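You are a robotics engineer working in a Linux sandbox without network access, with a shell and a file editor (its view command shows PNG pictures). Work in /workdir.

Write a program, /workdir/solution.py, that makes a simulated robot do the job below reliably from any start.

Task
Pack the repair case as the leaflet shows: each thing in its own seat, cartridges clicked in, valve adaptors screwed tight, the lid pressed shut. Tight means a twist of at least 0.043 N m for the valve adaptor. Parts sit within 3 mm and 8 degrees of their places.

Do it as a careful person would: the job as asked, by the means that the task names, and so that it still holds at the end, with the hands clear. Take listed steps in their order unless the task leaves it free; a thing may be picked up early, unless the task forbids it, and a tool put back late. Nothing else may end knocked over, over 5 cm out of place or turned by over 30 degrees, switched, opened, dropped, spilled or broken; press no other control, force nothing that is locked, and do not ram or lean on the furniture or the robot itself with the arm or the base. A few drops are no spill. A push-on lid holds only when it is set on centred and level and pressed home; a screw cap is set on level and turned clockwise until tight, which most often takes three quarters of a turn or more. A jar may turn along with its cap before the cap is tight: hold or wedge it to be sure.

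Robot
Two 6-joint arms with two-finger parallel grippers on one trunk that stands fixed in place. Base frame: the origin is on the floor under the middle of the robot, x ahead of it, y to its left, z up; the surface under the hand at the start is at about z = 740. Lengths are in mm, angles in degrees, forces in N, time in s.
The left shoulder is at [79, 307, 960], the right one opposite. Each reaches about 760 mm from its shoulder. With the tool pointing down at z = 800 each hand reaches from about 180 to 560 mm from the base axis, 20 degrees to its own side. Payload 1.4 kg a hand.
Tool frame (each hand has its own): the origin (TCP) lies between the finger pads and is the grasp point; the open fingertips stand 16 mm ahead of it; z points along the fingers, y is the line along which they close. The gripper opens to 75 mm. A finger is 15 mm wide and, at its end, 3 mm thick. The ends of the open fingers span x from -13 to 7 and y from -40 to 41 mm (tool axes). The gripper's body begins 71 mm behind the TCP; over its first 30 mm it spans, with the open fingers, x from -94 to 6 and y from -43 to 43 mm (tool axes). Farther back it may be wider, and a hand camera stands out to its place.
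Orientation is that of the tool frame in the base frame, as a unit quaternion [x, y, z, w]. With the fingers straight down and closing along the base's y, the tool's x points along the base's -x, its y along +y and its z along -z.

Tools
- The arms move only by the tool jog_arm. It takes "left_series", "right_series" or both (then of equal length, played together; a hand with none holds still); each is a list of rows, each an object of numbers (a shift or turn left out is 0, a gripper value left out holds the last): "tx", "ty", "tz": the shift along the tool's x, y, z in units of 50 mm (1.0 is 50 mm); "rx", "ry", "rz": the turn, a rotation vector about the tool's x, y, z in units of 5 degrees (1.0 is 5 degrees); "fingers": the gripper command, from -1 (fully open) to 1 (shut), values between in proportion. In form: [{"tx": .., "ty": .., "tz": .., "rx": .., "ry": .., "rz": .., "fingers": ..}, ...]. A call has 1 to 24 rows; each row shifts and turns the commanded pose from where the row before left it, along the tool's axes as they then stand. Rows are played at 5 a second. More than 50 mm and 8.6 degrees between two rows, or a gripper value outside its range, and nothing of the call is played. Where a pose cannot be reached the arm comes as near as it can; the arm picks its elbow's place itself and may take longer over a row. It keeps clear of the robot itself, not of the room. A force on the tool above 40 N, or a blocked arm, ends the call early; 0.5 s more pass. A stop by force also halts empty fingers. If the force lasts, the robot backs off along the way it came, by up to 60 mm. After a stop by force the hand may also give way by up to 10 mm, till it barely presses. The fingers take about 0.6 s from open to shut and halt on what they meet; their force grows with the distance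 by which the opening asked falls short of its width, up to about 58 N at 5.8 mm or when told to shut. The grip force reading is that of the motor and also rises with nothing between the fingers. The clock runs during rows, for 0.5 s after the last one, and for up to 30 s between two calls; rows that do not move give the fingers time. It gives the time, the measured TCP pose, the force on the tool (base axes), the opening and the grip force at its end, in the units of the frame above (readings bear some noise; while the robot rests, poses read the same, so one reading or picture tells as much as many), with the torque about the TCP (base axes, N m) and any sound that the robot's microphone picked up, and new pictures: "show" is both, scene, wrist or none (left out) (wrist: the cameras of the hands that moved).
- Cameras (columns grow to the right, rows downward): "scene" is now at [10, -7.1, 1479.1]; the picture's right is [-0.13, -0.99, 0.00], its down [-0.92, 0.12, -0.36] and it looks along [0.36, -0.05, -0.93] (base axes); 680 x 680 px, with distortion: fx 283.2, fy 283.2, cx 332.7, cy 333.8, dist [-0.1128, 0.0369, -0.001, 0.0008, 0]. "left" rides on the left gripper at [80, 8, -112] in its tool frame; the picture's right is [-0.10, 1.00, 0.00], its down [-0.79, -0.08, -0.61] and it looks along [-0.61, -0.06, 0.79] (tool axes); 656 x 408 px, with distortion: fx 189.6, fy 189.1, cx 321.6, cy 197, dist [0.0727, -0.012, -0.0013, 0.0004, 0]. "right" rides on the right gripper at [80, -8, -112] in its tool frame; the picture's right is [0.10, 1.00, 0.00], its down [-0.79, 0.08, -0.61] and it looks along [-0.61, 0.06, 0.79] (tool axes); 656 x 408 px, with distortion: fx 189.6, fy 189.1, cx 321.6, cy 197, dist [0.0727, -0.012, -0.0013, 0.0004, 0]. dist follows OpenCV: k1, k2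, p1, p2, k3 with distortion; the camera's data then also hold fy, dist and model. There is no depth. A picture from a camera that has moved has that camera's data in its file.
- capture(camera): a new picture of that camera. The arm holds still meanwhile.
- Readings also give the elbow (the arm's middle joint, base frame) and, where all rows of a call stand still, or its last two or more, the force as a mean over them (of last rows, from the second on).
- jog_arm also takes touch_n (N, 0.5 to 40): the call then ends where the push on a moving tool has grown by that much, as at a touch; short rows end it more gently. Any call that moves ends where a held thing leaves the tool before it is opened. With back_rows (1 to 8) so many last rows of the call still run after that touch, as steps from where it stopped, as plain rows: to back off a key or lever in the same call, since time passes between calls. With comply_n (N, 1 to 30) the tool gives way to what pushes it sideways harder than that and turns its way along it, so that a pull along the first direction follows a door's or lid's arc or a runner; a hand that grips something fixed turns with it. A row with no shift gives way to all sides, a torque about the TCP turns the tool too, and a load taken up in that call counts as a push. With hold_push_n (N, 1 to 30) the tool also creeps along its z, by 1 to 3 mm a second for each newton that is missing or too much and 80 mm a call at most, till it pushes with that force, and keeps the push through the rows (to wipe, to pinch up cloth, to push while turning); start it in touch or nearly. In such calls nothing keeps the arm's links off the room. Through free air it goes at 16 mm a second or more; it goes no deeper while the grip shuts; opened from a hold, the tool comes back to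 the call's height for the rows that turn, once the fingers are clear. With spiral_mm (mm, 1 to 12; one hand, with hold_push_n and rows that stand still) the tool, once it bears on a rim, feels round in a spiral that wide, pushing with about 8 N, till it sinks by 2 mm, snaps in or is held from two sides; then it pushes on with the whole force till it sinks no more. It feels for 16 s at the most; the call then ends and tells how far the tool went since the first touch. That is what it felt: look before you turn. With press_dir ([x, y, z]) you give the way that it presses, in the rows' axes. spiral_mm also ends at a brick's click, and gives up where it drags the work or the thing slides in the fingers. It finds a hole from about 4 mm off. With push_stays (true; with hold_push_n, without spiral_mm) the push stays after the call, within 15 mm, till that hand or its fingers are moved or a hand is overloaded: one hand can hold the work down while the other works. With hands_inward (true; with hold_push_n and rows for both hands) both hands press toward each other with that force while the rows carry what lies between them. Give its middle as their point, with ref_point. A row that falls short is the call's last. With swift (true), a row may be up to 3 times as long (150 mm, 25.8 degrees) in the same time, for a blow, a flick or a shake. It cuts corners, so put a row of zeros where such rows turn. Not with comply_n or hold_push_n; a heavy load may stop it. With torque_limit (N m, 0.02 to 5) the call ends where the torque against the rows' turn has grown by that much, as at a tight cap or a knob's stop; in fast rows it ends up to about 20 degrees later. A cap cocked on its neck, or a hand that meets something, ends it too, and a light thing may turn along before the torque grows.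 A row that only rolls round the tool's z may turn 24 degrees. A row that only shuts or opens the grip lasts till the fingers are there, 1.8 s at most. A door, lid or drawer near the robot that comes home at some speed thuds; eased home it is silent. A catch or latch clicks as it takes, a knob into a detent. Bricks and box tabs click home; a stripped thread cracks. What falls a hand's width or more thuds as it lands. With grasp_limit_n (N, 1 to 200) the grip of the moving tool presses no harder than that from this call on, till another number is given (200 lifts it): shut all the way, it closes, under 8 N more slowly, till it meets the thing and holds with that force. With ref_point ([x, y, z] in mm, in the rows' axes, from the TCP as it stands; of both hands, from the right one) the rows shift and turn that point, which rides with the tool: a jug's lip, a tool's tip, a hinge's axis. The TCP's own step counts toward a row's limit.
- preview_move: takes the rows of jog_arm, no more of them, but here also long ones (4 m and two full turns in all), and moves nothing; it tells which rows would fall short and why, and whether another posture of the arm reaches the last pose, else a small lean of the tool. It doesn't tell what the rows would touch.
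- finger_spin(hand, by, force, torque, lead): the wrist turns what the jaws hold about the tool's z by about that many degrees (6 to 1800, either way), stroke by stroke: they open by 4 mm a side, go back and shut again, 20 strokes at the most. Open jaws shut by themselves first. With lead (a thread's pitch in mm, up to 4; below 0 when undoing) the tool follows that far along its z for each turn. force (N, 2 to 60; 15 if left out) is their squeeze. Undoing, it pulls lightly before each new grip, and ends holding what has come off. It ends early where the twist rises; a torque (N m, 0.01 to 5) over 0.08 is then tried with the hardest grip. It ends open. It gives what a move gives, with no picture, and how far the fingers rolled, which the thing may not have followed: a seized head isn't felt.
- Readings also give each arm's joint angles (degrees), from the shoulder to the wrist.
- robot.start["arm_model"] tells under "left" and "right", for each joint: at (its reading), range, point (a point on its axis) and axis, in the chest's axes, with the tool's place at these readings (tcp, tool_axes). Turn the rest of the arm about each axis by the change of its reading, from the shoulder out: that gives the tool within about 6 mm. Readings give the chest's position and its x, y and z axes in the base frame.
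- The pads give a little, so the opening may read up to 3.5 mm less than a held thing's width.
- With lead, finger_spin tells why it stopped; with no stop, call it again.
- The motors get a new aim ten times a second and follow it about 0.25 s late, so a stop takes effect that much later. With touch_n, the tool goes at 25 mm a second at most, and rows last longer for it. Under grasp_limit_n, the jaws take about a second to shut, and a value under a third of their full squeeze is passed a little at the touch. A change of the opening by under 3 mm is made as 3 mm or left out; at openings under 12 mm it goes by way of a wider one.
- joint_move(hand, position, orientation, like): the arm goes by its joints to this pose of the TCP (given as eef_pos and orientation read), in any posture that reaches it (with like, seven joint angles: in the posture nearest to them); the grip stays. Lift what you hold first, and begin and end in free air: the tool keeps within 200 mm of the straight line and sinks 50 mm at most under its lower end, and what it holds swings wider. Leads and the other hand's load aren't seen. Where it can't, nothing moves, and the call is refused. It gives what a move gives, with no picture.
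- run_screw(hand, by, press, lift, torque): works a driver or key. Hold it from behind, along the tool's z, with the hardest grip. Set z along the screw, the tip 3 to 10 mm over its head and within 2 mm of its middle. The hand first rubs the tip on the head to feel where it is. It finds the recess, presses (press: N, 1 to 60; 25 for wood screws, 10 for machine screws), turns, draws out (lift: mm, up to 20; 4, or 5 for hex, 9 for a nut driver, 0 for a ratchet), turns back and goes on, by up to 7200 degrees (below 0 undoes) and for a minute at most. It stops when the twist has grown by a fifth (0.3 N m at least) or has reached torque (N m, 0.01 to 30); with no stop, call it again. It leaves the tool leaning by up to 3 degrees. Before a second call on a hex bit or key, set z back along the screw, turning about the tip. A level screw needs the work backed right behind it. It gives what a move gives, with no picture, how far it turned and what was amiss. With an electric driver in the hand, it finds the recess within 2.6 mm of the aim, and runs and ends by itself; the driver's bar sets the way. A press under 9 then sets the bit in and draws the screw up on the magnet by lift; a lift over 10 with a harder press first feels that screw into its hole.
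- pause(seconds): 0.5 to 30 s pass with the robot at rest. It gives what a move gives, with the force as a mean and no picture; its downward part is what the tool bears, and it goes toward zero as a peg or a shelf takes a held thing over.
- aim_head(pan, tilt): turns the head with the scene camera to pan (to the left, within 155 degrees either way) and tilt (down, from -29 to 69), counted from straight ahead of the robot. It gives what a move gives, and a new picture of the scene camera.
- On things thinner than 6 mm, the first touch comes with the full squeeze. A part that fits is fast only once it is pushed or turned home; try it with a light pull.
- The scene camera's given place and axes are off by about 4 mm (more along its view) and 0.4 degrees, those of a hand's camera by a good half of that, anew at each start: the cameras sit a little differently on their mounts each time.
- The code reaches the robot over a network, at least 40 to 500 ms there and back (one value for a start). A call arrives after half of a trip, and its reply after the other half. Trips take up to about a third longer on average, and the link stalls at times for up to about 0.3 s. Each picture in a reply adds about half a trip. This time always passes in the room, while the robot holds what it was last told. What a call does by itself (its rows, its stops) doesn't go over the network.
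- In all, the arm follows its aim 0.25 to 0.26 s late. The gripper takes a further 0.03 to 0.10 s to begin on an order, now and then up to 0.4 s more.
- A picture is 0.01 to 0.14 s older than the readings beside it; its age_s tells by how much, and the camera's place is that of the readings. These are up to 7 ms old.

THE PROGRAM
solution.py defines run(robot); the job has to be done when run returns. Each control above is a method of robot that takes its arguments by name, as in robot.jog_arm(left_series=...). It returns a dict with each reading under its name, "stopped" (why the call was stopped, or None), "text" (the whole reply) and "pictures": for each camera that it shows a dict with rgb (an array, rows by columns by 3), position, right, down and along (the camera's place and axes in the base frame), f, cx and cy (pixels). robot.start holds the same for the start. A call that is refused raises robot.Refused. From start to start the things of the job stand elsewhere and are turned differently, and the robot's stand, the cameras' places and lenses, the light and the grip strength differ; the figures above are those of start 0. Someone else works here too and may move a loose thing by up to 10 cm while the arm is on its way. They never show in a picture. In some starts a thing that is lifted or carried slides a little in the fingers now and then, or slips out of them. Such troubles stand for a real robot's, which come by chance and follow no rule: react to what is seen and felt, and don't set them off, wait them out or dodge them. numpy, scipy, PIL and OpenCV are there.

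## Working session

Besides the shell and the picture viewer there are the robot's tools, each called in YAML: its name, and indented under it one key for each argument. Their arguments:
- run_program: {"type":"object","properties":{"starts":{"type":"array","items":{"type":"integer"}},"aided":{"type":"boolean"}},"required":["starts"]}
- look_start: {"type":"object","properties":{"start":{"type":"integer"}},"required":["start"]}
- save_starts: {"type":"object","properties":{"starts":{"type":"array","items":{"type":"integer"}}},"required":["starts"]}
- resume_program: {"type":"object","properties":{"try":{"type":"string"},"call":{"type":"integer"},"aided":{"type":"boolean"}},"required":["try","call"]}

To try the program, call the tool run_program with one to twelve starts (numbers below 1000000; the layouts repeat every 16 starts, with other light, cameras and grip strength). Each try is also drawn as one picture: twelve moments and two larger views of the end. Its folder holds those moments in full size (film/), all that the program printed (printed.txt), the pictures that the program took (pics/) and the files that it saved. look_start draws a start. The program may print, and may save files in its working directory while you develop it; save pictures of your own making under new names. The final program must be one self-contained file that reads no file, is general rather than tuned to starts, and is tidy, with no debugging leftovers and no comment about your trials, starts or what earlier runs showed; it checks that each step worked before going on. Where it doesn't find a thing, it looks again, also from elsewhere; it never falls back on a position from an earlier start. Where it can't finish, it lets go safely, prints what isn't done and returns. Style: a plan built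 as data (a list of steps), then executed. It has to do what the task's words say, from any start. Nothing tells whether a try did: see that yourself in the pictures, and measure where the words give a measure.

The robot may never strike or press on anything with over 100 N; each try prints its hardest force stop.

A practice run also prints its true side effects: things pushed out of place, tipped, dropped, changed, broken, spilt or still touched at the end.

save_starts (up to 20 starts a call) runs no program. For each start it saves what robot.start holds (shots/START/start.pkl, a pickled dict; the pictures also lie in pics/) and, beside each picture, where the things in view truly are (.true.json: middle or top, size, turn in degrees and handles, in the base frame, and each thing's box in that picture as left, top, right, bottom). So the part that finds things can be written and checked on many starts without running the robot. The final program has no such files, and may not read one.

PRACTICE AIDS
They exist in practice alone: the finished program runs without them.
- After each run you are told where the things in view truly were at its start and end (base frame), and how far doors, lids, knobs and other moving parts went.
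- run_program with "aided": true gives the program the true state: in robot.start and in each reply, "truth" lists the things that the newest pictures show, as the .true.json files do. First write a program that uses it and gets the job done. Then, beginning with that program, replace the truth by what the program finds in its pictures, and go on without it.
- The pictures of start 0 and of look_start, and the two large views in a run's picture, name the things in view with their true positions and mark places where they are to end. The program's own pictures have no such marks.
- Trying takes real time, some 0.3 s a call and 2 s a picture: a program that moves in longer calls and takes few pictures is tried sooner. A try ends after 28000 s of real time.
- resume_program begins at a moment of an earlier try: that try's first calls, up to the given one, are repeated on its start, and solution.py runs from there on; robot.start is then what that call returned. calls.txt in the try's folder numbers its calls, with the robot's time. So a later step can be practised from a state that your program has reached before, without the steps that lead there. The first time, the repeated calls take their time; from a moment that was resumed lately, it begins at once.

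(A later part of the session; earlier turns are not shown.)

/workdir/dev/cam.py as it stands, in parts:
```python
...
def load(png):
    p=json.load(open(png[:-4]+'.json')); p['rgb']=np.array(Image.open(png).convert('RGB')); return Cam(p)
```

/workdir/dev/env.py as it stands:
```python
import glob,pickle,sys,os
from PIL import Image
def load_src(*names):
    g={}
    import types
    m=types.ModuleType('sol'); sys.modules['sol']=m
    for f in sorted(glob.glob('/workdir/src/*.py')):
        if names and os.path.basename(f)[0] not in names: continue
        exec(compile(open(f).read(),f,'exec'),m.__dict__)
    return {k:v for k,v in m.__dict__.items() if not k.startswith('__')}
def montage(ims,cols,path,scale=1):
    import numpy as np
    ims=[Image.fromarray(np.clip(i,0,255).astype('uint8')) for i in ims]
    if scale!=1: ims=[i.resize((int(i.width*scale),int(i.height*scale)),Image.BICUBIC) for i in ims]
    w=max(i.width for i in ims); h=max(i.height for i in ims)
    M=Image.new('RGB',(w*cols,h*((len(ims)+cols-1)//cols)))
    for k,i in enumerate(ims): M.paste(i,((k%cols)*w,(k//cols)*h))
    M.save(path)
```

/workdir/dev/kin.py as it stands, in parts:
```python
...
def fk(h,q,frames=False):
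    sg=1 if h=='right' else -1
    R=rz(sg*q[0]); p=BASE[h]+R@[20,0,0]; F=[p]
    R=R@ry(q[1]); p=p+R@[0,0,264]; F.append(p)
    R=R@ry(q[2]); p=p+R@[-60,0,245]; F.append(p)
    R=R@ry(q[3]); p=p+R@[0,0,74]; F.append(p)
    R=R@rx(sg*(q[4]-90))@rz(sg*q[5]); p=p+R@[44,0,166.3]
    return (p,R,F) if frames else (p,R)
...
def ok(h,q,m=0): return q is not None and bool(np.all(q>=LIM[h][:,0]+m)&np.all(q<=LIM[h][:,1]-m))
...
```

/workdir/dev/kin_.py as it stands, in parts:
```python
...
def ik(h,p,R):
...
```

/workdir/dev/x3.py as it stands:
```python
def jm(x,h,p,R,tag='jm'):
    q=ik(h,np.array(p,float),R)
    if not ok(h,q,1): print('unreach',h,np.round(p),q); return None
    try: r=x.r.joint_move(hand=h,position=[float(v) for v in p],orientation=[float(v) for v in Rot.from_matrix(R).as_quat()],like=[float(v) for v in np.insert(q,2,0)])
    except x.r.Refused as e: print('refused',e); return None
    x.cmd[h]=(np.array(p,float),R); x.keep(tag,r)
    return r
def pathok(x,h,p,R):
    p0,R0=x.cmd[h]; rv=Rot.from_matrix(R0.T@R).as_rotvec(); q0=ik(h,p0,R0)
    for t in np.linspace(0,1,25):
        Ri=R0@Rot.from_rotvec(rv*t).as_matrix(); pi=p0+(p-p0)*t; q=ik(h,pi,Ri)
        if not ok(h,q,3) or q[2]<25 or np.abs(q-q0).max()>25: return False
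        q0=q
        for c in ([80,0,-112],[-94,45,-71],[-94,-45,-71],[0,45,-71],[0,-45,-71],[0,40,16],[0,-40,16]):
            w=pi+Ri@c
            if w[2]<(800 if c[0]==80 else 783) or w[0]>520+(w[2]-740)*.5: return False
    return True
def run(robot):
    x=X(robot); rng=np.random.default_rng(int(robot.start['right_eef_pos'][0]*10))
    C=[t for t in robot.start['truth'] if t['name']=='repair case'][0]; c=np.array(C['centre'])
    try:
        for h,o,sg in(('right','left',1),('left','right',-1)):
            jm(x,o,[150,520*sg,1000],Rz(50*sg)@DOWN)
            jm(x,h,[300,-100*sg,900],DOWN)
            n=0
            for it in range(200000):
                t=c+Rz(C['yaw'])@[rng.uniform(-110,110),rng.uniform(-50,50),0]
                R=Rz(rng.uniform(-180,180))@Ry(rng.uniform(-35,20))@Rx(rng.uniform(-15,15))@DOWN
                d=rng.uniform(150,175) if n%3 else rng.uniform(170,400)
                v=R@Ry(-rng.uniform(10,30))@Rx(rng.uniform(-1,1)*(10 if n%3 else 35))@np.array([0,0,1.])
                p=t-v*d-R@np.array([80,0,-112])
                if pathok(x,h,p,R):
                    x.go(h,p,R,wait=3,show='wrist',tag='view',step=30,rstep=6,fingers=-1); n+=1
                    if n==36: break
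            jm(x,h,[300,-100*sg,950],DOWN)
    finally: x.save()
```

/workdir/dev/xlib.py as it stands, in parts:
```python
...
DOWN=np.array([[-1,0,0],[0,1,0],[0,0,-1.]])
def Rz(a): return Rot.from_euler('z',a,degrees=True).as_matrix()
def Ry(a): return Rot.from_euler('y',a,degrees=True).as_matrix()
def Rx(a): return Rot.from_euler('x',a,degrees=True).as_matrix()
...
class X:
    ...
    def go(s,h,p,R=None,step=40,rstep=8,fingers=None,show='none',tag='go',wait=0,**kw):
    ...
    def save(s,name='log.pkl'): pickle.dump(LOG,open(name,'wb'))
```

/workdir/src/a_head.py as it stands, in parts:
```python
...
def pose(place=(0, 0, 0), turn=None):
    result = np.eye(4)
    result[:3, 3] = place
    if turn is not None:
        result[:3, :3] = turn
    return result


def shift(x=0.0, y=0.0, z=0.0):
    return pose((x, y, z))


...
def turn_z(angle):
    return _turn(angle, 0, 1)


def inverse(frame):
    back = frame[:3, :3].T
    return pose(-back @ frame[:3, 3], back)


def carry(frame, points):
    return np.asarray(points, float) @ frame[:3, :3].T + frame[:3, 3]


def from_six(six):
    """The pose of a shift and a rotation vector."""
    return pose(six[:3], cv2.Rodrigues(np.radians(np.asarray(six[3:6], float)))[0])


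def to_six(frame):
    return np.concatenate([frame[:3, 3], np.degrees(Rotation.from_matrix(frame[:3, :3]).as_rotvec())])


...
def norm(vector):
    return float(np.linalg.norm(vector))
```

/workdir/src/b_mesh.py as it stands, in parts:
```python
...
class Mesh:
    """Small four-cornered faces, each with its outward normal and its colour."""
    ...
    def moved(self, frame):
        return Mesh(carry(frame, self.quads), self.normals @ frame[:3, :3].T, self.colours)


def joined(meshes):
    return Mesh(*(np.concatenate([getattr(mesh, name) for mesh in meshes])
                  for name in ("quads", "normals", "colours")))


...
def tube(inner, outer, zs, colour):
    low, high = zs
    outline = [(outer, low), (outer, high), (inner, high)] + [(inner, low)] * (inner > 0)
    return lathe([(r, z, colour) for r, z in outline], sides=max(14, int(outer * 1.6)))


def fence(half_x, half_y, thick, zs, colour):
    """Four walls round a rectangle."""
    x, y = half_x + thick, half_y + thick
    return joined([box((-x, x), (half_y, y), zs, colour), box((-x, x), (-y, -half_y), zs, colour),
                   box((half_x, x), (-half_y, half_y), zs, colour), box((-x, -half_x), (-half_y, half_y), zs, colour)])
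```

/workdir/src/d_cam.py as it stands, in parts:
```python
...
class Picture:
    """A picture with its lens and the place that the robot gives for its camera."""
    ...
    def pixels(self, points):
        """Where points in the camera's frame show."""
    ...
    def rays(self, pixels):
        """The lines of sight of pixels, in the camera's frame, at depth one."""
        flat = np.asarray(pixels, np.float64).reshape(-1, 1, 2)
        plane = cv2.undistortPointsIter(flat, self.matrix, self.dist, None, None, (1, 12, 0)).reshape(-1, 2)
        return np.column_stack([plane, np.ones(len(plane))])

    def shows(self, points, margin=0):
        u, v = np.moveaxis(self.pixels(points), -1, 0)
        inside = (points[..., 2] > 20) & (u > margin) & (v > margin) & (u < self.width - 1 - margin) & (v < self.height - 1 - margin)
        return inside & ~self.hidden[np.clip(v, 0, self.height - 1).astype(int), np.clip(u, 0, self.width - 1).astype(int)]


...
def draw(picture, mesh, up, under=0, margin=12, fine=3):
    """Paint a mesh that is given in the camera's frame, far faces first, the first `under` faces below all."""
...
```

View /workdir/v/a.png

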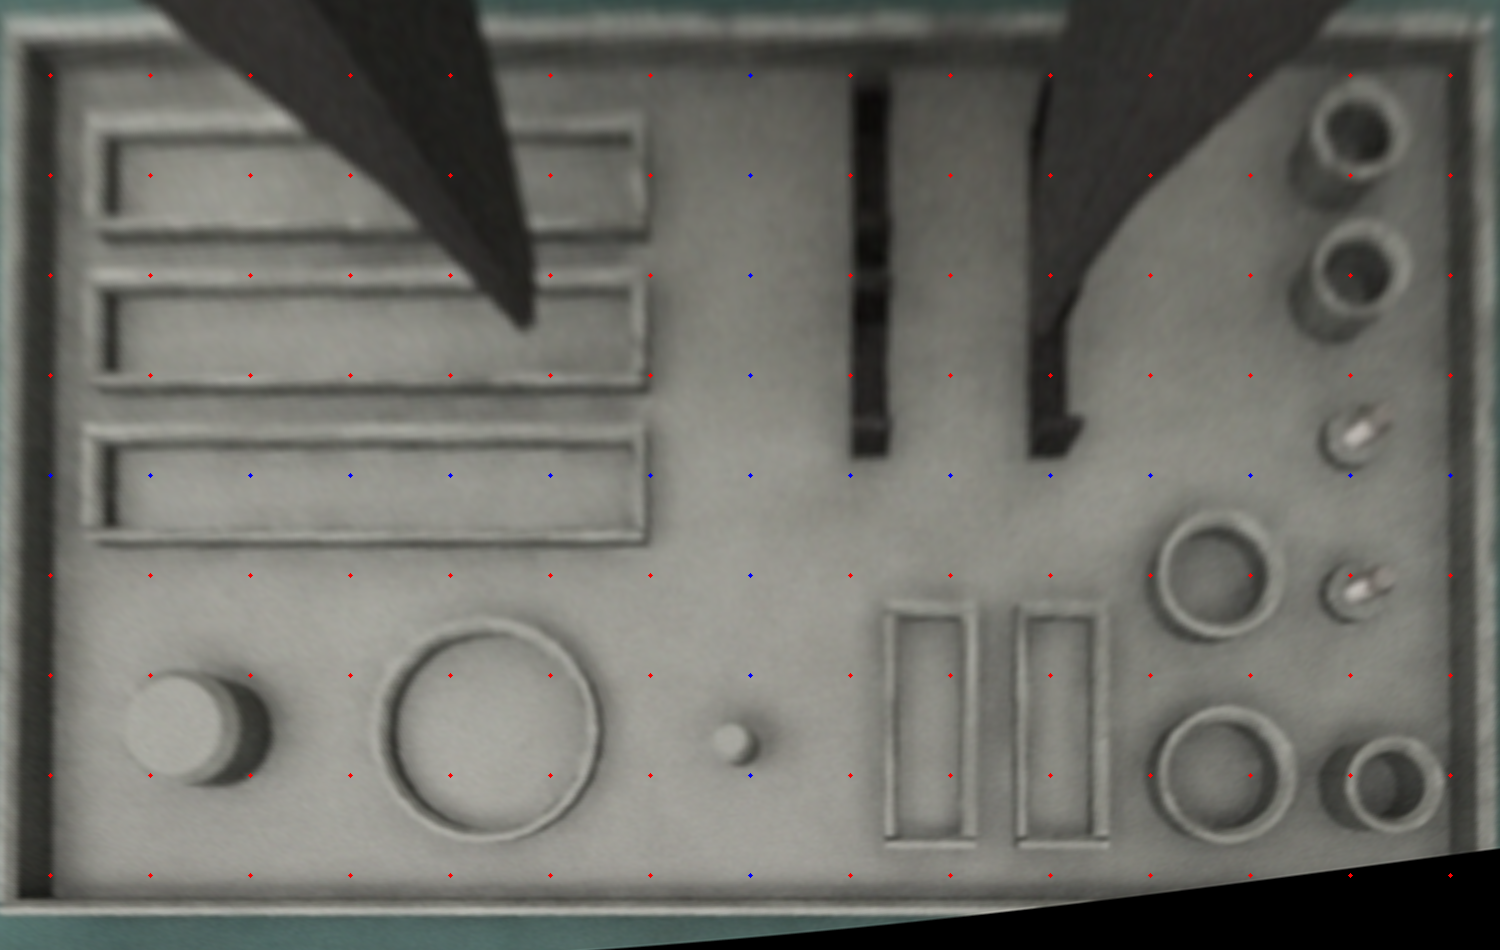

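```bash
cd /workdir; cat > src/e_match.py <<'E'
def tones(rgb):
    """Brightness and two colour differences, all as logarithms, so that shade and colour cast drop out."""
    mix = np.array([[0.33, 0.34, 0.33], [0.6, -0.6, 0], [0.3, 0.3, -0.6]], np.float32)
    return np.log(rgb + 14) @ mix.T


def band(image, weight, blur):
    """The detail of an image at one scale, with the pixels of zero weight left out."""
    def smooth(sigma):
        return cv2.GaussianBlur(image * weight[..., None], (0, 0), sigma) / (cv2.GaussianBlur(weight, (0, 0), sigma)[..., None] + 1e-4)
    return smooth(blur) - smooth(2.5 * blur + 2)


def sample(image, pixels):
    flat = np.asarray(pixels, np.float32).reshape(1, -1, 2)
    return cv2.remap(image, flat, None, cv2.INTER_LINEAR, borderMode=cv2.BORDER_REPLICATE)[0]


@dataclass
class Match:
    view: np.ndarray
    score: float = 0.0
    count: int = 0
    information: np.ndarray = field(default_factory=lambda: np.zeros((6, 6)))


def compare(picture, paint, view, blur):
    """The drawn and the real detail round a thing, or None where too little of it shows."""
    drawing = paint(picture, view, int(8 + 4 * blur))
    if drawing is None or min(drawing.cover.shape) < 8:
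        return None
    weight = (~picture.hidden[drawing.window]).astype(np.float32)
    want = band(tones(cv2.GaussianBlur(drawing.colour, (0, 0), 0.6)), weight, blur)
    real = band(tones(picture.rgb[drawing.window]), weight, blur)
    reach = np.ones((3 + 2 * int(blur), 3 + 2 * int(blur)), np.uint8)
    usable = (cv2.erode(weight, reach, borderValue=0) > 0) & (cv2.dilate(drawing.cover, reach) > 0)
    return (drawing, want, real, usable) if usable.sum() > 25 else None


def slide(picture, paint, view, blur, reach):
    """Turn the line of sight by up to `reach` pixels, to where the drawing fits the picture best."""
    found = compare(picture, paint, view, blur)
    if found is None:
        return view
    drawing, want, _, usable = found
    visible = (~picture.hidden).astype(np.float32)
    whole = band(tones(picture.rgb), visible, blur) * visible[..., None]
    rows, columns = drawing.window
    area = cv2.copyMakeBorder(whole, *[reach] * 4, cv2.BORDER_CONSTANT)
    area = area[rows.start:rows.stop + 2 * reach, columns.start:columns.stop + 2 * reach]
    overlap = cv2.matchTemplate(area, want * usable[..., None], cv2.TM_CCORR)
    energy = cv2.matchTemplate((area ** 2).sum(2), usable.astype(np.float32), cv2.TM_CCORR)
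    best = np.array(cv2.minMaxLoc(overlap / np.sqrt(energy + 0.3 * (want[usable] ** 2).sum()))[3]) - reach
    middle = np.argwhere(usable).mean(0)[::-1] + [columns.start, rows.start]
    before, after = (ray / norm(ray) for ray in picture.rays([middle, middle + best]))
    return pose(turn=cv2.Rodrigues(np.cross(before, after))[0]) @ view


def match(picture, paint, view, spread, blurs, anchor=None):
    """Move a thing's pose in the camera's frame till its drawing lies on the picture.

    `spread` holds how far it may stray from `anchor` in each of its own six freedoms.
    """
    anchor = view if anchor is None else anchor
    prior = np.diag(1 / np.asarray(spread, float) ** 2)
    nudges = [from_six(0.01 * unit) for unit in np.eye(6)]
    result = Match(view)
    for blur in blurs:
        found = compare(picture, paint, view, blur)
        if found is None:
            return Match(view)
        drawing, want, real, usable = found
        slope = np.stack(np.gradient(want, axis=(1, 0)), -1)
        strength = np.sqrt((slope ** 2).sum((2, 3)))
        depth = np.where(drawing.depth > 0, drawing.depth, cv2.dilate(drawing.depth, np.ones((9, 9), np.uint8)))
        chosen = np.argwhere(usable & (depth > 0) & (strength > 0.12 * np.percentile(strength[usable], 95)))
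        if len(chosen) < 20:
            return Match(view)
        stride = 1 + len(chosen) // 9000
        rows, columns = chosen[::stride].T
        corner = np.array([drawing.window[1].start, drawing.window[0].start])
        points = carry(inverse(view), picture.rays(np.stack([columns, rows], 1) + corner) * depth[rows, columns, None])
        here = picture.pixels(carry(view, points))
        motion = np.stack([picture.pixels(carry(view @ nudge, points)) - here for nudge in nudges], -1) / 0.01
        jacobian = slope[rows, columns] @ motion
        wanted = want[rows, columns]
        weight = np.ones((len(rows), 1))
        for _ in range(8):
            got = sample(real, picture.pixels(carry(view, points)) - corner)
            gain = math.sqrt((weight * got ** 2).sum() / (weight * wanted ** 2).sum() + 1e-9)
            error = got / gain - wanted
            size = (error ** 2).sum(1, keepdims=True)
            noise = np.median(size) + 1e-5
            weight = 1 / (1 + size / (4 * noise))
            weighted = (jacobian * weight[..., None]).reshape(-1, 6) * stride / (noise * (6 + 8 * blur ** 2))
            information = weighted.T @ jacobian.reshape(-1, 6)
            pull = weighted.T @ error.ravel() + prior @ to_six(inverse(anchor) @ view)
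            view = view @ from_six(-np.linalg.solve(information + prior, pull))
        score = (got * wanted).sum() / math.sqrt((got ** 2).sum() * (wanted ** 2).sum() + 1e-9)
        result = Match(view, float(score), len(chosen), information)
    return result


E
cat > dev/casefit.py <<'E'
from env import *
globals().update(load_src('a','b','d','e'))
G0=dict(floor=4.,wall=13.5,wt=2.5,
 lx=-77.,ly0=60.5,ly1=29.5,ly2=-1.5,lhx=53.5,lhy=9.5,lt=2.5,lz=8.5,
 cx0=24.,cx1=60.,cy0=59.,cy1=20.,cw=3.5,ci=11.5,ct=3.,cz=22.,cb=6.,
 hx=-106.5,hy=-51.,hr=11.,hz=15.,tx=-52.,ty=-51.,tr=20.5,tt=2.5,tz=8.5,kx=-2.,ky=-54.,kr=4.,kz=15.,
 px0=36.,px1=62.5,py=-50.,phx=7.,phy=22.5,pt=2.2,pz=8.5,
 ix=93.,iy=-21.,ir=10.,iz=11.,gx=94.,gy=-59.5,gr=11.5,gz=11.,mx=123.,my=-62.,mr=7.,mz=16.,rt=2.5,
 ex=117.,ey0=63.,ey1=36.,er=7.,ez=14.,sx=119.5,sy0=7.,sy1=-23.,sR=6.,sb=7.,sr=3.,sz=17.,
 ao1=.5,ao2=.5,as1=1.5,as2=5.,dark=35.)
GREY=(150,150,150)
def build(g):
    g=type('G',(),g); f=g.floor
    def ring(x,y,r,z,t): return tube(r,r+t,(f,z),GREY).moved(shift(x,y))
    ms=[fence(144-g.wt,87-g.wt,g.wt,(0,g.wall),GREY)]
    ms+=[fence(g.lhx,g.lhy,g.lt,(f,g.lz),GREY).moved(shift(g.lx,y)) for y in(g.ly0,g.ly1,g.ly2)]
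    ms+=[fence(g.phx,g.phy,g.pt,(f,g.pz),GREY).moved(shift(x,g.py)) for x in(g.px0,g.px1)]
    B=(g.dark,)*3
    for x in(g.cx0,g.cx1):
        for y in(g.cy0,g.cy1):
            ms+=[m.moved(shift(x,y)) for m in(box((-g.cw,g.cw),(-g.ci,g.ci),(f,g.cb),B),box((-g.cw,g.cw),(g.ci,g.ci+g.ct),(f,g.cz),B),box((-g.cw,g.cw),(-g.ci-g.ct,-g.ci),(f,g.cz),B))]
    ms+=[ring(g.hx,g.hy,0,g.hz,g.hr),ring(g.tx,g.ty,g.tr,g.tz,g.tt),ring(g.kx,g.ky,0,g.kz,g.kr),ring(g.ix,g.iy,g.ir,g.iz,g.rt),ring(g.gx,g.gy,g.gr,g.gz,g.rt),ring(g.mx,g.my,g.mr,g.mz,g.rt)]
    ms+=[ring(g.ex,y,g.er,g.ez,g.rt) for y in(g.ey0,g.ey1)]
    for y in(g.sy0,g.sy1): ms+=[ring(g.sx,y,0,g.sb,g.sR),tube(0,g.sr,(g.sb,g.sz),(190,190,190)).moved(shift(g.sx,y))]
    m=joined(ms)
    # drop undersides and wall parts below floor
    keep=(m.normals[:,2]>-.5)
    m=Mesh(m.quads[keep],m.normals[keep],m.colours[keep])
    inner=(np.abs(m.quads[:,:,0]).max(1)<144-g.wt+.01)&(np.abs(m.quads[:,:,1]).max(1)<87-g.wt+.01)
    m.quads[inner,:,2]=np.maximum(m.quads[inner,:,2],f)
    k=4; H=np.zeros((200*k,320*k),'f4')
    tops=np.flatnonzero(m.normals[:,2]>.5)
    for i in tops[np.argsort(m.quads[tops,0,2])]:
        cv2.fillConvexPoly(H,np.rint((m.quads[i,:,:2]+[160,100])*k*16).astype('i4'),float(m.quads[i,0,2]-f),cv2.LINE_8,4)
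    H=cv2.resize(H,None,fx=.5,fy=.5,interpolation=cv2.INTER_AREA)
    ao=np.exp(-g.ao1*cv2.GaussianBlur(np.minimum(H,4)/4,(0,0),g.as1*2)-g.ao2*cv2.GaussianBlur(np.minimum(H,12)/12,(0,0),g.as2*2))
    return m,ao,f
RAYS={}
def painter(g):
    m,ao,f=build(g)
    def paint(P,view,margin):
        d=draw(P,m.moved(view),view[:3,2],margin=margin)
        if d is None: return None
        key=P.matrix.tobytes()
        if key not in RAYS: RAYS[key]=P.rays(np.mgrid[:P.height,:P.width][::-1].transpose(1,2,0)).reshape(P.height,P.width,3).astype('f4')
        C=inverse(view); r=RAYS[key][d.window]@C[:3,:3].T.astype('f4')
        t=(f-C[2,3])/np.minimum(r[...,2],-1e-3); xy=(C[:2,3]+r[...,:2]*t[...,None]).astype('f4')
        inside=(np.abs(xy[...,0])<143.5)&(np.abs(xy[...,1])<86.5)
        tex=cv2.remap(ao,((xy+[160,100])*2-.25).astype('f4'),None,cv2.INTER_LINEAR,borderMode=cv2.BORDER_REPLICATE)
        back=np.where(inside[...,None],tex[...,None]*np.float32(GREY),np.float32([62,100,98]))
        d.colour=(d.colour+(1-d.cover[...,None])*back).astype('f4')
        real=P.rgb[d.window]; ok=inside&~P.hidden[d.window]
        if ok.sum()>10: d.colour*=np.median(real[ok]/d.colour[ok],0)
        d.depth=np.where((d.depth==0)&inside,t,d.depth).astype('f4'); d.cover=np.maximum(d.cover,inside).astype('f4')
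        return d
    return paint
def views(run='005_start7'):
    L=pickle.load(open(f'../runs/{run}/log.pkl','rb')); out=[]
    for t,r,c in L:
        if t=='view':
            h=list(r['pictures'])[0]; out.append((h,Picture(r['pictures'][h]),r))
    for h in('left','right'):
        S=np.array([p.rgb.max(2) for a,p,_ in out if a==h]); M=(np.percentile(S,85,axis=0)<85).astype('u1'); M[:160]=0
        M=cv2.dilate(M,np.ones((7,7),'u1'))
        poly=np.array([[175,262],[480,262],[480,330],[420,408],[230,408],[175,300]]); cv2.fillPoly(M,[poly],1)
        for a,p,_ in out:
            if a==h: p.hidden=M>0
    return out
if __name__=='__main__':
    import time
    V=views(); paint=painter(G0); CASE=shift(326,82,740)@turn_z(-88); res=[]; ims=[]
    for i,(h,P,r) in enumerate(V):
        t=time.time(); v0=inverse(P.given)@CASE
        v=slide(P,paint,v0,3,25)
        m=match(P,paint,v,[30,30,30,8,8,8],(4,2.5,1.5,1,.8))
        print(i,h[0],round(m.score,2),m.count,to_six(inverse(P.given)@CASE@inverse(m.view)).round(1),round(time.time()-t,1),end=' | ' if i%2==0 else '\n'); res.append(m)
        if i in(8,40):
            d=paint(P,m.view,10); s=P.rgb.copy(); s[d.window]=d.colour; s[P.hidden]=0; ims+=[P.rgb[:260],s[:260]]
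    pickle.dump([(m.view,m.score) for m in res],open('fit0.pkl','wb')); montage(ims,2,'../v/a.png',1.5)
E
cd dev; python3 casefit.py | cut -c1-130
```

```text
0 r 0.77 7863 [-1.8 -2.7 -3.   1.5  1.3  0.7] 0.3 | 1 r 0.75 27534 [-5.5 -1.9  0.6  1.3 -0.2 -2.5] 0.4
2 r 0.73 33348 [-6.8 -4.3 -1.   1.7  0.8 -2.1] 0.5 | 3 r 0.61 10982 [-2.3 -3.5 -3.7  1.   0.9  0.4] 0.2
4 r 0.73 36703 [-7.3 -1.1  2.6  1.5  1.2 -2.1] 0.4 | 5 r 0.18 23152 [20.1 15.9  7.1  9.8 -6.9 -6.1] 0.5
6 r 0.64 28893 [-8.  -5.2 -4.9  1.9  1.1 -0.5] 0.4 | 7 r 0.76 23751 [-9.  -3.9 -3.4  2.1  1.3 -0.8] 0.4
8 r 0.43 21031 [-5.1 -2.5 -6.3  2.9  2.2 -1.4] 0.4 | 9 r 0.76 23886 [ -1.9 -11.2  -0.9  -0.3   2.6   0.7] 0.4
10 r 0.53 36136 [-3.1 -6.6 -9.  -0.7  1.4  1.4] 0.4 | 11 r 0.16 27648 [ 3.4 -0.8  3.2 -0.  -0.1  0.3] 0.4
12 r 0.61 25741 [-9.1 -6.4 -5.5  1.7  1.5 -0.4] 0.3 | 13 r 0.62 25854 [-12.1  -5.4  -6.1   1.9   1.3  -0.5] 0.3
14 r 0.76 22598 [ 3.3 -9.4 -5.9 -1.9  0.   0.4] 0.3 | 15 r 0.83 4274 [ 0.6  1.1 -4.8  1.4  0.5 -0.3] 0.2
16 r 0.72 24567 [-4.1 -5.5 -8.6  0.4  1.5  1.4] 0.3 | 17 r 0.86 10248 [ 2.5 -7.7  1.1 -0.9  0.4  0.3] 0.2
18 r 0.71 15846 [-2.8 -2.9 -6.7  1.8  1.   0.4] 0.2 | 19 r 0.76 10266 [-6.6 -2.  -3.3  1.9  1.  -0.9] 0.2
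20 r 0.71 19778 [-3.4 -4.6 -5.   1.3  0.5  0.6] 0.3 | 21 r 0.67 10673 [-1.  -1.1 -1.2 -0.6 -0.   0.2] 0.2
22 r 0.78 12507 [ 1.9 -9.4 -1.9 -1.6  0.5  0.2] 0.2 | 23 r 0.79 13205 [ 1.  -8.7 -2.7 -1.5  0.9  0.1] 0.2
24 r 0.67 19236 [-2.1 -4.2 -4.3 -1.3  0.6 -0.2] 0.3 | 25 r 0.74 9702 [-9.9 -2.9 -2.6  2.1  1.  -1.1] 0.2
26 r 0.74 9563 [-3.  -3.4 -3.7  1.5  1.3 -0.2] 0.2 | 27 r 0.61 7870 [24.1  1.4  1.2  5.  -0.3 -5.7] 0.2
28 r 0.64 7738 [-0.6 -2.8 -1.5 -0.6  1.1  0.3] 0.2 | 29 r 0.61 15046 [ 1.3 -5.4 -3.2 -0.9  0.3  0.4] 0.3
30 r 0.79 3582 [-6.  -1.  -7.   2.3  1.  -1.4] 0.1 | 31 r 0.63 7153 [-0.5 -2.7 -3.  -0.   1.3  0.4] 0.2
32 r 0.65 3468 [-1.4 -4.1 -0.2 -1.2  0.9  0.1] 0.2 | 33 r 0.69 16030 [-7.1 -5.7 -1.3  1.8  1.4 -1.3] 0.3
34 r 0.64 7592 [-2.3 -4.7 -3.   1.   1.5  0.2] 0.2 | 35 r 0.67 22005 [-6.5 -5.4 -1.1  1.7  1.2 -1.1] 0.3
36 l 0.81 14013 [ 1.8  0.3 10.1  1.4  4.7 -1.6] 0.2 | 37 l 0.8 21084 [-2.  -1.7 -6.3  2.6  1.1 -5.5] 0.3
38 l 0.31 23112 [-6.1  0.3 -2.3  5.6  1.8  1. ] 0.4 | 39 l 0.77 19006 [-7.5 10.2  7.8  2.5  3.7 -2.5] 0.3
40 l 0.25 21948 [11.1 -3.6 -8.6 -2.  -2.5 -1.2] 0.4 | 41 l 0.71 26665 [-2.8  6.7  7.1  2.7  3.6 -2. ] 0.4
42 l 0.81 13406 [-2.2  9.7  1.1  3.3  2.8 -3.8] 0.3 | 43 l 0.35 24054 [11.   0.5  1.  -0.1  2.9 -2. ] 0.4
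44 l 0.33 24143 [-21.9   6.7  -5.5   5.1   6.    4.2] 0.4 | 45 l 0.33 18627 [ -6.6 -50.4 -11.1  -5.1  -3.2  -0.1] 0.3
46 l 0.29 24530 [  8.7 -12.8  -2.7  -1.8   2.4  -0.7] 0.4 | 47 l 0.41 29330 [-1.  -4.2 -0.4  2.   3.  -2.7] 0.4
48 l 0.58 16686 [ -3.    1.8 -22.3   1.6  -2.8  -7. ] 0.3 | 49 l 0.78 21417 [-6.5 -7.  -5.9  1.9  0.6 -6.1] 0.3
50 l 0.75 19679 [ 1.7 -2.6 -3.6  3.4  2.3 -4.3] 0.3 | 51 l 0.81 13002 [ 2.   0.8  4.4  2.1  5.  -2.4] 0.2
52 l 0.7 25555 [-8.9  4.7 12.5 -0.3  5.  -1.6] 0.3 | 53 l 0.74 28379 [ 0.8  6.3  1.6  3.   2.8 -4. ] 0.4
54 l 0.81 12840 [-15.4 -11.8   1.   -0.6   0.1  -6. ] 0.3 | 55 l 0.15 24421 [ 1.2 -8.7  4.9  1.6  4.4  0.6] 0.4
56 l 0.29 21048 [34.4 -0.7  7.7  4.6 -6.6 -7. ] 0.4 | 57 l 0.4 17895 [-9.6 18.9 22.1  6.   0.1  1.1] 0.3
58 l 0.7 25618 [-3.8  4.2 13.4  0.8  4.8 -1.5] 0.4 | 59 l 0.68 27636 [-7.6  6.4 11.3  0.5  5.3 -1.8] 0.4
60 l 0.48 25733 [ 0.8  4.5 -1.3  3.8  3.9  0.2] 0.4 | 61 l 0.26 22751 [23.7  1.9  7.2  3.1 -3.1 -4.7] 0.3
62 l 0.13 28777 [ 10.8 -10.2  -0.2   0.7  -0.2  -0.7] 0.4 | 63 l 0.79 14535 [ 0.6 -0.3  8.9  1.9  4.5 -1.9] 0.3
64 l 0.47 25662 [ 0.2 12.3 -5.4  7.3  2.3 -2. ] 0.5 | 65 l 0.44 16349 [ 1.7 22.  15.7  3.   2.4 -5.4] 0.3
66 l 0.72 12327 [-12.9   8.3  13.   -0.4   5.3  -2.4] 0.3 | 67 l 0.53 27215 [  3.1  -2.3 -14.7  -0.5  -2.4  -7.3] 0.4
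68 l 0.67 22001 [-13.3   7.5  15.8  -0.8   4.8  -2.1] 0.4 | 69 l 0.72 18197 [-13.1   5.6  10.5   0.9   5.2  -2.6] 0.3
70 l 0.51 32975 [-2.9 -4.9  0.8  2.   3.9 -2.7] 0.4 | 71 l 0.46 17854 [ 6.3 11.9 20.9  3.8  0.5 -6.4] 0.3
```

View /workdir/v/a.png

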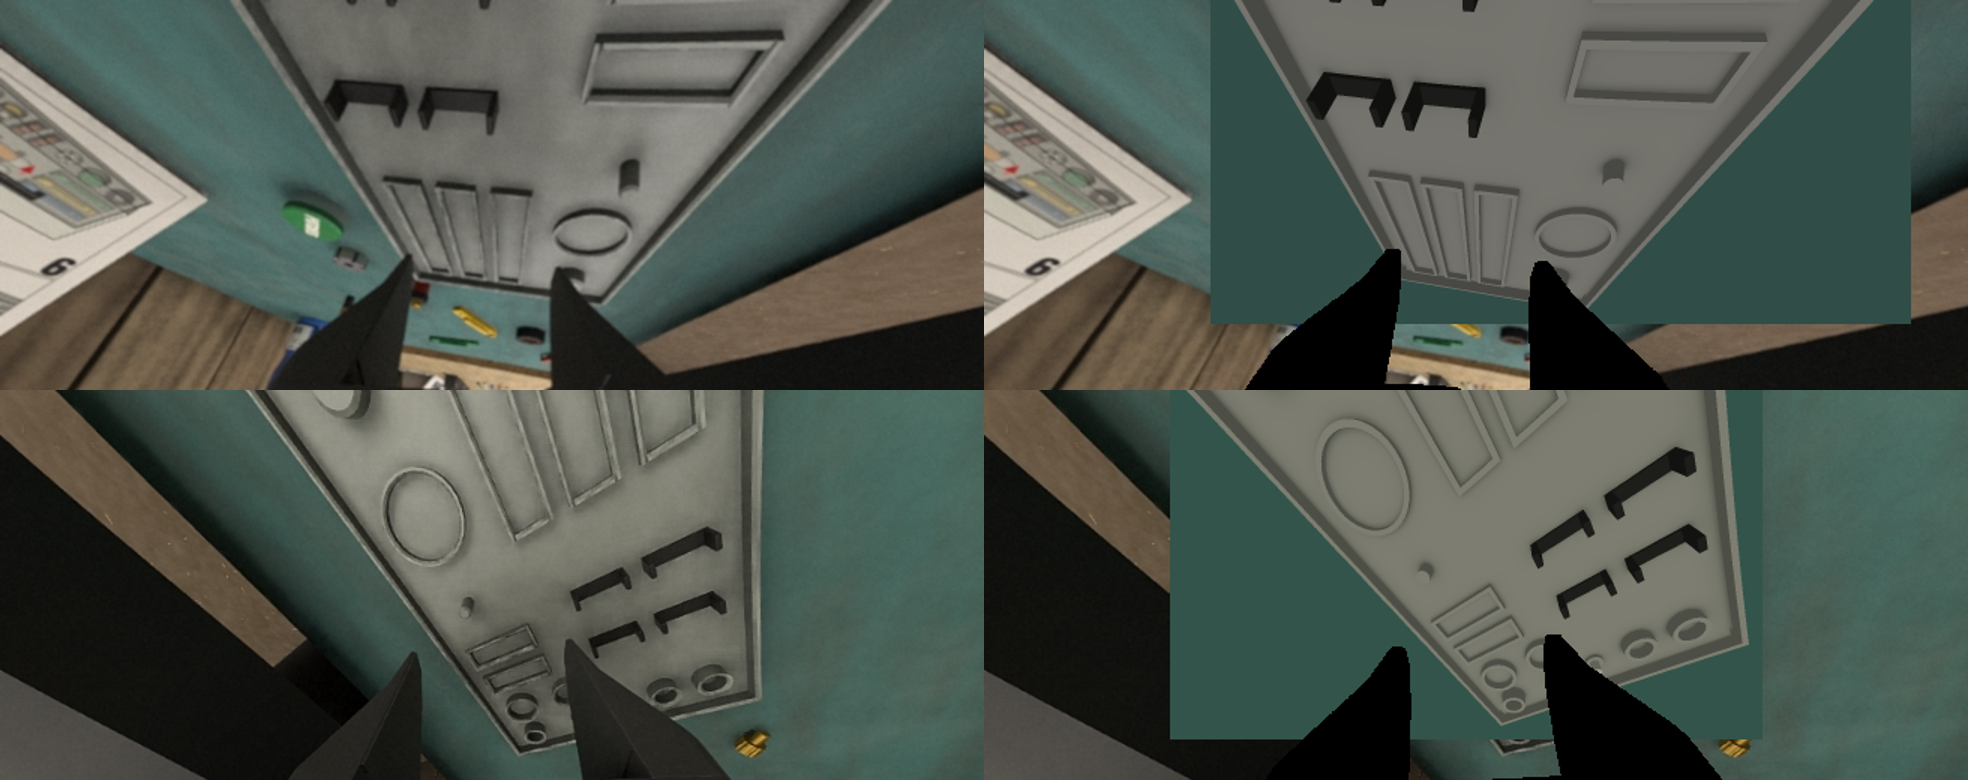

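```bash
cd /workdir/dev; cat > armfit.py <<'E'
from casefit import *
import kin
from scipy.optimize import least_squares
CASE=shift(326,82,740)@turn_z(-88)
def FK(h,q): p,R=kin.fk(h,q); return pose(p,R)
def joints(h,r):
    R=Rotation.from_quat(r[h+'_orientation']).as_matrix()
    return np.delete(r[h+'_joint angles'],2)
def torques(h,q):
    def U(q):
        p,R,F=kin.fk(h,q,True)
        return 9.81e-3*(1.3*(F[0][2]+F[1][2])/2+1.0*(F[1][2]+F[2][2])/2+.45*(F[2][2]*.5+F[3][2]*.5)+.4*F[3][2]+.7*(F[3]+R@[0,0,70])[2]+.08*(p+R@[80,0,-112])[2])
    return np.array([-(U(q+np.eye(6)[i]*.01)-U(q-np.eye(6)[i]*.01))/np.radians(.02) for i in range(6)])
def fit_simple(h,D):
    # D: (q,given,viewtrue)
    M=[inverse(FK(h,q))@g for q,g,_ in D]; M=from_six(np.mean([to_six(inverse(M[0])@m) for m in M],0)); M=inverse(FK(h,D[0][0]))@D[0][1]@M
    T=[torques(h,q) for q,_,_ in D]
    def cam(x,q,t): return FK(h,q+x[:6]+x[6:12]*t)@M@from_six(x[12:18])
    def res(x):
        r=[to_six(inverse(CASE)@cam(x,q,t)@v)/[2,2,2,.7,.7,.7] for (q,g,v),t in zip(D,T)]
        return np.r_[np.ravel(r),x[:6]/3,x[6:12]/.5,x[12:15]/2,x[15:]/.3]
    s=least_squares(res,np.zeros(18),loss='soft_l1')
    print(h,s.x.round(2),np.median(np.abs(s.fun[:-18].reshape(-1,6)),0)*[2,2,2,.7,.7,.7])
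    return lambda q: cam(s.x,q,torques(h,q))
if __name__=='__main__':
    V=views(); F=pickle.load(open('fit0.pkl','rb')); paint=painter(G0); out=[None]*len(V)
    for h in('right','left'):
        f=fit_simple(h,[(joints(h,r),P.given,v) for (a,P,r),(v,s) in zip(V,F) if a==h and s>.65])
        for i,(a,P,r) in enumerate(V):
            if a==h:
                v=slide(P,paint,inverse(f(joints(h,r)))@CASE,2.5,15); m=match(P,paint,v,[30,30,30,8,8,8],(3,2,1.5,1,.8)); out[i]=(m.view,m.score)
    print(np.round([s for _,s in out],2)); pickle.dump(out,open('fit1.pkl','wb'))
E
python3 armfit.py
cat > bundle.py <<'E'
from casefit import *
import json,sys
V=views(); F=pickle.load(open('fit1.pkl','rb'))
g=json.load(open('geo.json')) if os.path.exists('geo.json') else dict(G0)
idx=[i for i in range(len(V)) if F[i][1]>.6 and inverse(F[i][0])[2,3]<230]
part=int(sys.argv[1]); idx=idx[part::2]
keys=list(g); step={k:(.15 if k.startswith('ao') else 4 if k=='dark' else .35) for k in keys}
base=painter(g); P1={k:(painter({**g,k:g[k]+step[k]}),painter({**g,k:g[k]-step[k]})) for k in keys}
A=np.zeros((len(keys),)*2); b=np.zeros(len(keys)); out={}
for i in idx:
    h,P,r=V[i]; m=match(P,base,F[i][0],[30,30,30,8,8,8],(1.2,.8)); out[i]=(m.view,m.score); v=m.view
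    d,want,real,use=compare(P,base,v,.8); use=use&(d.cover>.3)
    def W(paint,view):
        dd=paint(P,view,30); full=np.zeros_like(P.rgb); full[dd.window]=dd.colour
        return band(tones(cv2.GaussianBlur(full[d.window],(0,0),.6))[...,:1].copy().repeat(2,2),(~P.hidden[d.window]).astype('f4'),.8)[...,0][use]
    w=want[...,0][use]; y=real[...,0][use]; gain=(w@y)/(w@w); gain=min(gain,1.25) if 0 else gain; e=y/gain-w
    J=[(W(P1[k][0],v)-W(P1[k][1],v))/(2*step[k]) for k in keys]
    for j,s in enumerate([.35,.35,.35,.15,.15,.15]):
        u=np.eye(6)[j]*s; J.append((W(base,v@from_six(u))-W(base,v@from_six(-u)))/(2*s))
    J.append(w)
    J=np.array(J).T; wt=1/(1+(e/.08)**2); H=J.T@(J*wt[:,None]); t=J.T@(wt*e); n=len(keys); S=np.linalg.solve(H[n:,n:],H[n:,:n])
    A+=H[:n,:n]-H[:n,n:]@S; b+=t[:n]-S.T@t[n:]
pickle.dump((A,b,out,keys),open(f'b{part}.pkl','wb'))
E
cat > bundle_up.py <<'E'
from casefit import *
import json
g=json.load(open('geo.json')) if os.path.exists('geo.json') else dict(G0)
A,b,out,keys=pickle.load(open('b0.pkl','rb')); A1,b1,o1,_=pickle.load(open('b1.pkl','rb')); A+=A1; b+=b1; out.update(o1)
d=np.linalg.solve(A+np.diag(np.diag(A))*.01+1e-6*np.eye(len(b)),b)
for k,x in zip(keys,d): g[k]+=float(np.clip(x,-1.5,1.5)) if k!='dark' else float(x)
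g['as1']=max(g['as1'],.8)
json.dump(g,open('geo.json','w')); F=pickle.load(open('fit1.pkl','rb'))
for i,x in out.items(): F[i]=x
pickle.dump(F,open('fit1.pkl','wb')); print('score',np.mean([s for _,s in out.values()]),'maxstep',np.sort(np.abs(d))[-5:].round(2))
E
export OMP_NUM_THREADS=1; time (python3 bundle.py 0 & python3 bundle.py 1; wait); python3 bundle_up.py
```

```text
right [-1.03  1.37 -1.74  1.4  -0.96 -1.44  0.   -0.04  0.18  0.16  0.21 -0.03
  1.14 -2.6  -3.39  0.07 -0.05 -0.12] [1.37396373 1.17590056 1.20332902 0.21307005 0.22389433 0.33564271]
left [-1.51  3.27 -2.56  2.77  1.07  3.52 -0.   -0.17  0.17  0.32 -0.13  0.
 -2.11  0.92  2.15  0.06 -0.37 -0.13] [2.00945532 1.80669311 0.71293666 0.57381655 0.42839458 0.20205546]
[0.77 0.74 0.73 0.61 0.73 0.7  0.64 0.76 0.63 0.76 0.55 0.61 0.61 0.62
 0.76 0.83 0.72 0.86 0.71 0.76 0.72 0.66 0.78 0.79 0.67 0.74 0.74 0.67
 0.63 0.61 0.79 0.63 0.65 0.69 0.64 0.68 0.81 0.8  0.72 0.77 0.73 0.71
 0.81 0.66 0.72 0.78 0.68 0.73 0.75 0.79 0.75 0.81 0.71 0.72 0.81 0.79
 0.76 0.78 0.7  0.68 0.73 0.73 0.64 0.79 0.7  0.71 0.72 0.7  0.66 0.72
 0.71 0.67]
score 0.7116458646038122 maxstep [ 0.59  0.62  0.78  0.83 28.28]
real	2m12.538s
user	4m17.857s
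sys	0m1.986s
```

```bash
cd /workdir/dev; export OMP_NUM_THREADS=1; (for i in 1 2 3 4; do python3 bundle.py 0 & python3 bundle.py 1; wait; python3 bundle_up.py; done > bundle.log 2>&1 &) ; cd ..
python3 - <<'E'
s=open('/workdir/dev/x3.py').read()
head=s[:s.index('def run(robot)')].replace("if w[2]<(800 if c[0]==80 else 783) or w[0]>520+(w[2]-740)*.5: return False","if w[2]<(800 if c[0]==80 else 778) or (w[1]<200 and w[0]>530+(w[2]-740)*.5) or np.hypot(w[0],w[1]*.8)<170 or (w[1]<-180 and w[0]>300 and w[2]<812): return False")
open('/workdir/dev/xh.py','w').write(head)
E
cat > dev/x4.py <<'E'
import io,contextlib
def run(robot):
    x=X(robot); rng=np.random.default_rng(1)
    def look(h,c,name,n,dr=(85,120)):
        az0=[]
        for it in range(60000):
            R=Rz(rng.uniform(-180,180))@Ry(rng.uniform(-45,-15))@Rx(rng.uniform(-10,10))@DOWN
            v=R@Ry(-rng.uniform(-3,28))@Rx(rng.uniform(-1,1)*30)@np.array([0,0,1.])
            p=np.array(c)-v*rng.uniform(*dr)-R@np.array([80,0,-112])
            if any(v@u>.86 for u in az0): continue
            if ok(h,ik(h,p,R),5) and pathok(x,h,p,R):
                with contextlib.redirect_stdout(io.StringIO()): r=x.go(h,p,R,wait=3,show='wrist',tag='part:%s:%d,%d,%d'%(name,*c),step=40,rstep=8,fingers=-1)
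                if 'reach' in r['text']: jm(x,h,x.pose(h)[0]+[0,0,30],x.pose(h)[1])
                az0.append(v)
                if len(az0)==n: break
        print(name,len(az0))
        x.go(h,x.cmd[h][0]+[0,0,50]) if ok(h,ik(h,x.cmd[h][0]+[0,0,50],x.cmd[h][1]),3) else None
    try:
        jm(x,'right',[150,-520,1000],Rz(-50)@DOWN)
        jm(x,'left',[330,350,880],DOWN)
        for n,c in [('lever',(466,353,746)),('lever',(358,374,746)),('lever',(414,530,746)),('tape',(279,383,748)),('tin',(466,154,749)),('key',(475,224,746)),('pad',(217,297,747)),('glue',(177,391,755)),('head',(415,268,755)),('cell',(178,480,755))]:
            look('left',c,n,3)
        jm(x,'left',[300,120,880],DOWN)
        x.go('left',[250,82,800],Rz(-90)@DOWN); x.go('left',[270,160,785])
        for f in(-1,-.5,0,.3,.6,.8,1): x.go('left',x.cmd['left'][0],fingers=f,wait=4,show='wrist',tag='fing')
        x.go('left',[270,160,900],fingers=-1)
        jm(x,'left',[150,520,1000],Rz(50)@DOWN)
        jm(x,'right',[300,-200,900],DOWN)
        for n,c in [('cart',(209,-265,751)),('adaptor',(275,-197,747)),('adaptor',(418,-113,747))]: look('right',c,n,3)
        look('right',(421,-354,795),'handle',4,(100,150)); look('right',(421,-354,770),'lid',4,(200,300))
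        jm(x,'right',[300,0,900],DOWN)
        x.go('right',[270,0,800],Rz(90)@DOWN); x.go('right',[270,60,785])
        for f in(-1,-.5,0,.3,.6,.8,1): x.go('right',x.cmd['right'][0],fingers=f,wait=4,show='wrist',tag='fing')
        # drag the case by its near wall
        x.go('right',[300,30,810],DOWN,wait=2); x.go('right',[300,30,755],step=5,wait=2,touch_n=8,show='wrist')
        for i in range(6):
            r=x.r.jog_arm(right_series=[{'tx':.1}]*3+[{}]*2,show='wrist'); x.keep('drag',r); print(r['right_eef_pos'],r['right_ft_force'],r['stopped'],[t['centre'] for t in r['truth'] if 'case' in t['name']])
        x.r.jog_arm(right_series=[{'tz':-1}]*2)
    finally: x.save()
E
cat dev/xlib.py dev/kin_.py dev/xh.py dev/x4.py > solution.py
```

```text
(no output)
```

run_program:
  starts: [7]
  aided: true

```text
start 7: the program ran to its end; ended at 243 s after 112 calls; force stops 0; side effects: none; picture: runs/006_start7/film.png
truly, at the start (base frame, mm): repair case middle [326.0, 82.0, 751.0], turned -88.0 degrees; tyre lever middle [466.0, 353.0, 746.0], turned -114.0 degrees; tyre lever middle [358.0, 374.0, 746.0], turned 118.0 degrees; tyre lever middle [414.0, 530.0, 746.0], turned 15.0 degrees; rim tape middle [279.0, 383.0, 748.0], turned 68.0 degrees; patch tin middle [466.0, 154.0, 749.0], turned 57.0 degrees; round spoke key middle [475.0, 224.0, 746.0], turned -74.0 degrees; brake pad middle [233.0, 508.0, 747.0], turned 162.0 degrees; brake pad middle [217.0, 297.0, 747.0], turned -130.0 degrees; glue pot middle [177.0, 391.0, 755.0], turned 96.0 degrees; marking chalk middle [175.0, 9.0, 755.0], turned 38.0 degrees; inflator head middle [415.0, 268.0, 755.0], turned 127.0 degrees; lamp cell middle [545.0, 362.0, 755.0], turned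 -4.0 degrees; lamp cell middle [178.0, 480.0, 755.0], turned -47.0 degrees; gas cartridge middle [209.0, -265.0, 751.0], turned -69.0 degrees; gas cartridge middle [190.0, -481.0, 751.0], turned -176.0 degrees
truly, at the end (base frame, mm): repair case middle [319.0, 81.0, 751.0], turned -89.0 degrees; tyre lever middle [466.0, 353.0, 746.0], turned -114.0 degrees; tyre lever middle [358.0, 374.0, 746.0], turned 118.0 degrees; tyre lever middle [414.0, 530.0, 746.0], turned 15.0 degrees; rim tape middle [279.0, 383.0, 748.0], turned 68.0 degrees; patch tin middle [464.0, 156.0, 749.0], turned 61.0 degrees; round spoke key middle [475.0, 224.0, 746.0], turned -74.0 degrees; brake pad middle [233.0, 508.0, 747.0], turned 162.0 degrees; brake pad middle [217.0, 297.0, 747.0], turned -130.0 degrees; inflator head middle [415.0, 268.0, 755.0], turned 127.0 degrees; lamp cell middle [545.0, 362.0, 755.0], turned -4.0 degrees; gas cartridge middle [209.0, -265.0, 751.0], turned -69.0 degrees; gas cartridge middle [190.0, -481.0, 751.0], turned -176.0 degrees; valve adaptor middle [275.0, -197.0, 747.0], turned -5.0 degrees; valve adaptor middle [418.0, -113.0, 747.0], turned 144.0 degrees; case lid middle [454.0, -362.0, 771.0], turned -103.0 degrees
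129.5 cmd [270. 160. 785.] err [-2.3  1.3 -4.4] rot [0.8 0.6 0.2] F [2.2, -3.2, -2.0] w 0.0 None
go left t 130.9 cmd [270 160 900] err [ 2.8 -2.8 -6.9] rot [-0.7 -1.1  0.2] F [-0.9, 0.3, -2.4] w 74.8 None
cart 3
go right t 144.9 cmd [ 218.2 -277.1  925.6] err [ 4.7  1.8 -4.9] rot [ 0.5 -0.8  0.3] F [-0.1, -1.4, -2.6] w 75.1 None
adaptor 3
go right t 154.7 cmd [ 257.5 -260.3  849.9] err [ 0.  -0.2 -6.8] rot [-0.1 -0.5  1.1] F [-1.3, -0.1, -2.6] w 75.1 None
adaptor 3
go right t 167.8 cmd [ 476.2 -151.4  844.8] err [ -6.6   1.7 -22.8] rot [0.1 2.4 0.7] F [-0.7, 0.7, -3.7] w 75.1 None
handle 4
go right t 184.7 cmd [ 449.2 -400.9  881.2] err [  0.    1.5 -15.9] rot [1.2 1.  0.5] F [0.3, 0.3, -3.6] w 75.1 None
lid 4
go right t 204.7 cmd [ 370.9 -259.9  922.4] err [ 5.3  1.6 -3.1] rot [ 0.3 -1.2  0.9] F [0.5, -1.7, -1.7] w 75.1 None
go right t 209.3 cmd [270   0 800] err [ 2.3  0.9 10.9] rot [ 0.3 -0.8 -2.9] F [1.1, -0.1, 2.7] w 75.1 None
go right t 210.4 cmd [270  60 785] err [5.8 2.3 5.2] rot [ 1.8 -1.5  1. ] F [-4.2, -7.9, 0.9] w 75.1 None
fing right t 212.1 cmd [270.  60. 785.] err [ 3.2 -1.9  5.9] rot [ 0.7 -1.1  0.6] F [-4.6, -8.2, 1.5] w 75.1 None
fing right t 214.1 cmd [270.  60. 785.] err [ 3.  -1.8  5.7] rot [ 0.4 -0.7  0.6] F [-5.1, -9.4, 0.4] w 56.0 None
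fing right t 216.0 cmd [270.  60. 785.] err [ 3.4 -1.6  5.7] rot [ 0.5 -0.8  0.6] F [-4.7, -6.3, 1.8] w 38.0 None
fing right t 218.0 cmd [270.  60. 785.] err [ 3.2 -1.   5.9] rot [ 0.5 -0.8  0.6] F [-1.8, -5.6, 1.6] w 26.1 None
fing right t 220.0 cmd [270.  60. 785.] err [ 3.4 -1.1  5.8] rot [ 0.5 -0.8  0.6] F [-3.7, -7.1, 0.7] w 15.1 None
fing right t 221.9 cmd [270.  60. 785.] err [ 3.2 -0.8  5.8] rot [ 0.6 -0.8  0.6] F [-2.9, -5.8, 0.7] w 8.1 None
fing right t 223.9 cmd [270.  60. 785.] err [ 3.3 -0.7  5.8] rot [ 0.6 -0.8  0.6] F [-3.1, -5.6, 1.9] w 0.0 None
go right t 227.5 cmd [300  30 810] err [-2.6 -2.6 -9.6] rot [-1.5  0.8  1.4] F [6.4, 7.6, -1.8] w 0.0 None
go right t 230.9 cmd [300  30 755] err [ 2.9  4.2 13.2] rot [ 0.8 -1.3  1.1] F [0.7, 0.5, 5.2] w 0.0 None
[300.1, 35.9, 768.9] [8.0, 4.6, 7.0] None [[326.0, 82.0, 751.0], [454.0, -362.0, 771.0]]
[297.9, 36.1, 769.4] [9.5, 3.1, 6.5] None [[326.0, 82.0, 751.0], [454.0, -362.0, 771.0]]
[269.1, 37.7, 764.4] [2.6, 0.8, 3.8] None [[326.0, 82.0, 751.0]]
[265.2, 38.4, 764.6] [8.4, 3.7, 4.2] None [[326.0, 82.0, 751.0]]
[253.9, 39.3, 765.1] [8.8, 3.5, 4.5] None [[326.0, 82.0, 751.0]]
[241.9, 39.8, 765.2] [10.0, 3.3, 4.0] None [[326.0, 82.0, 751.0]]
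```

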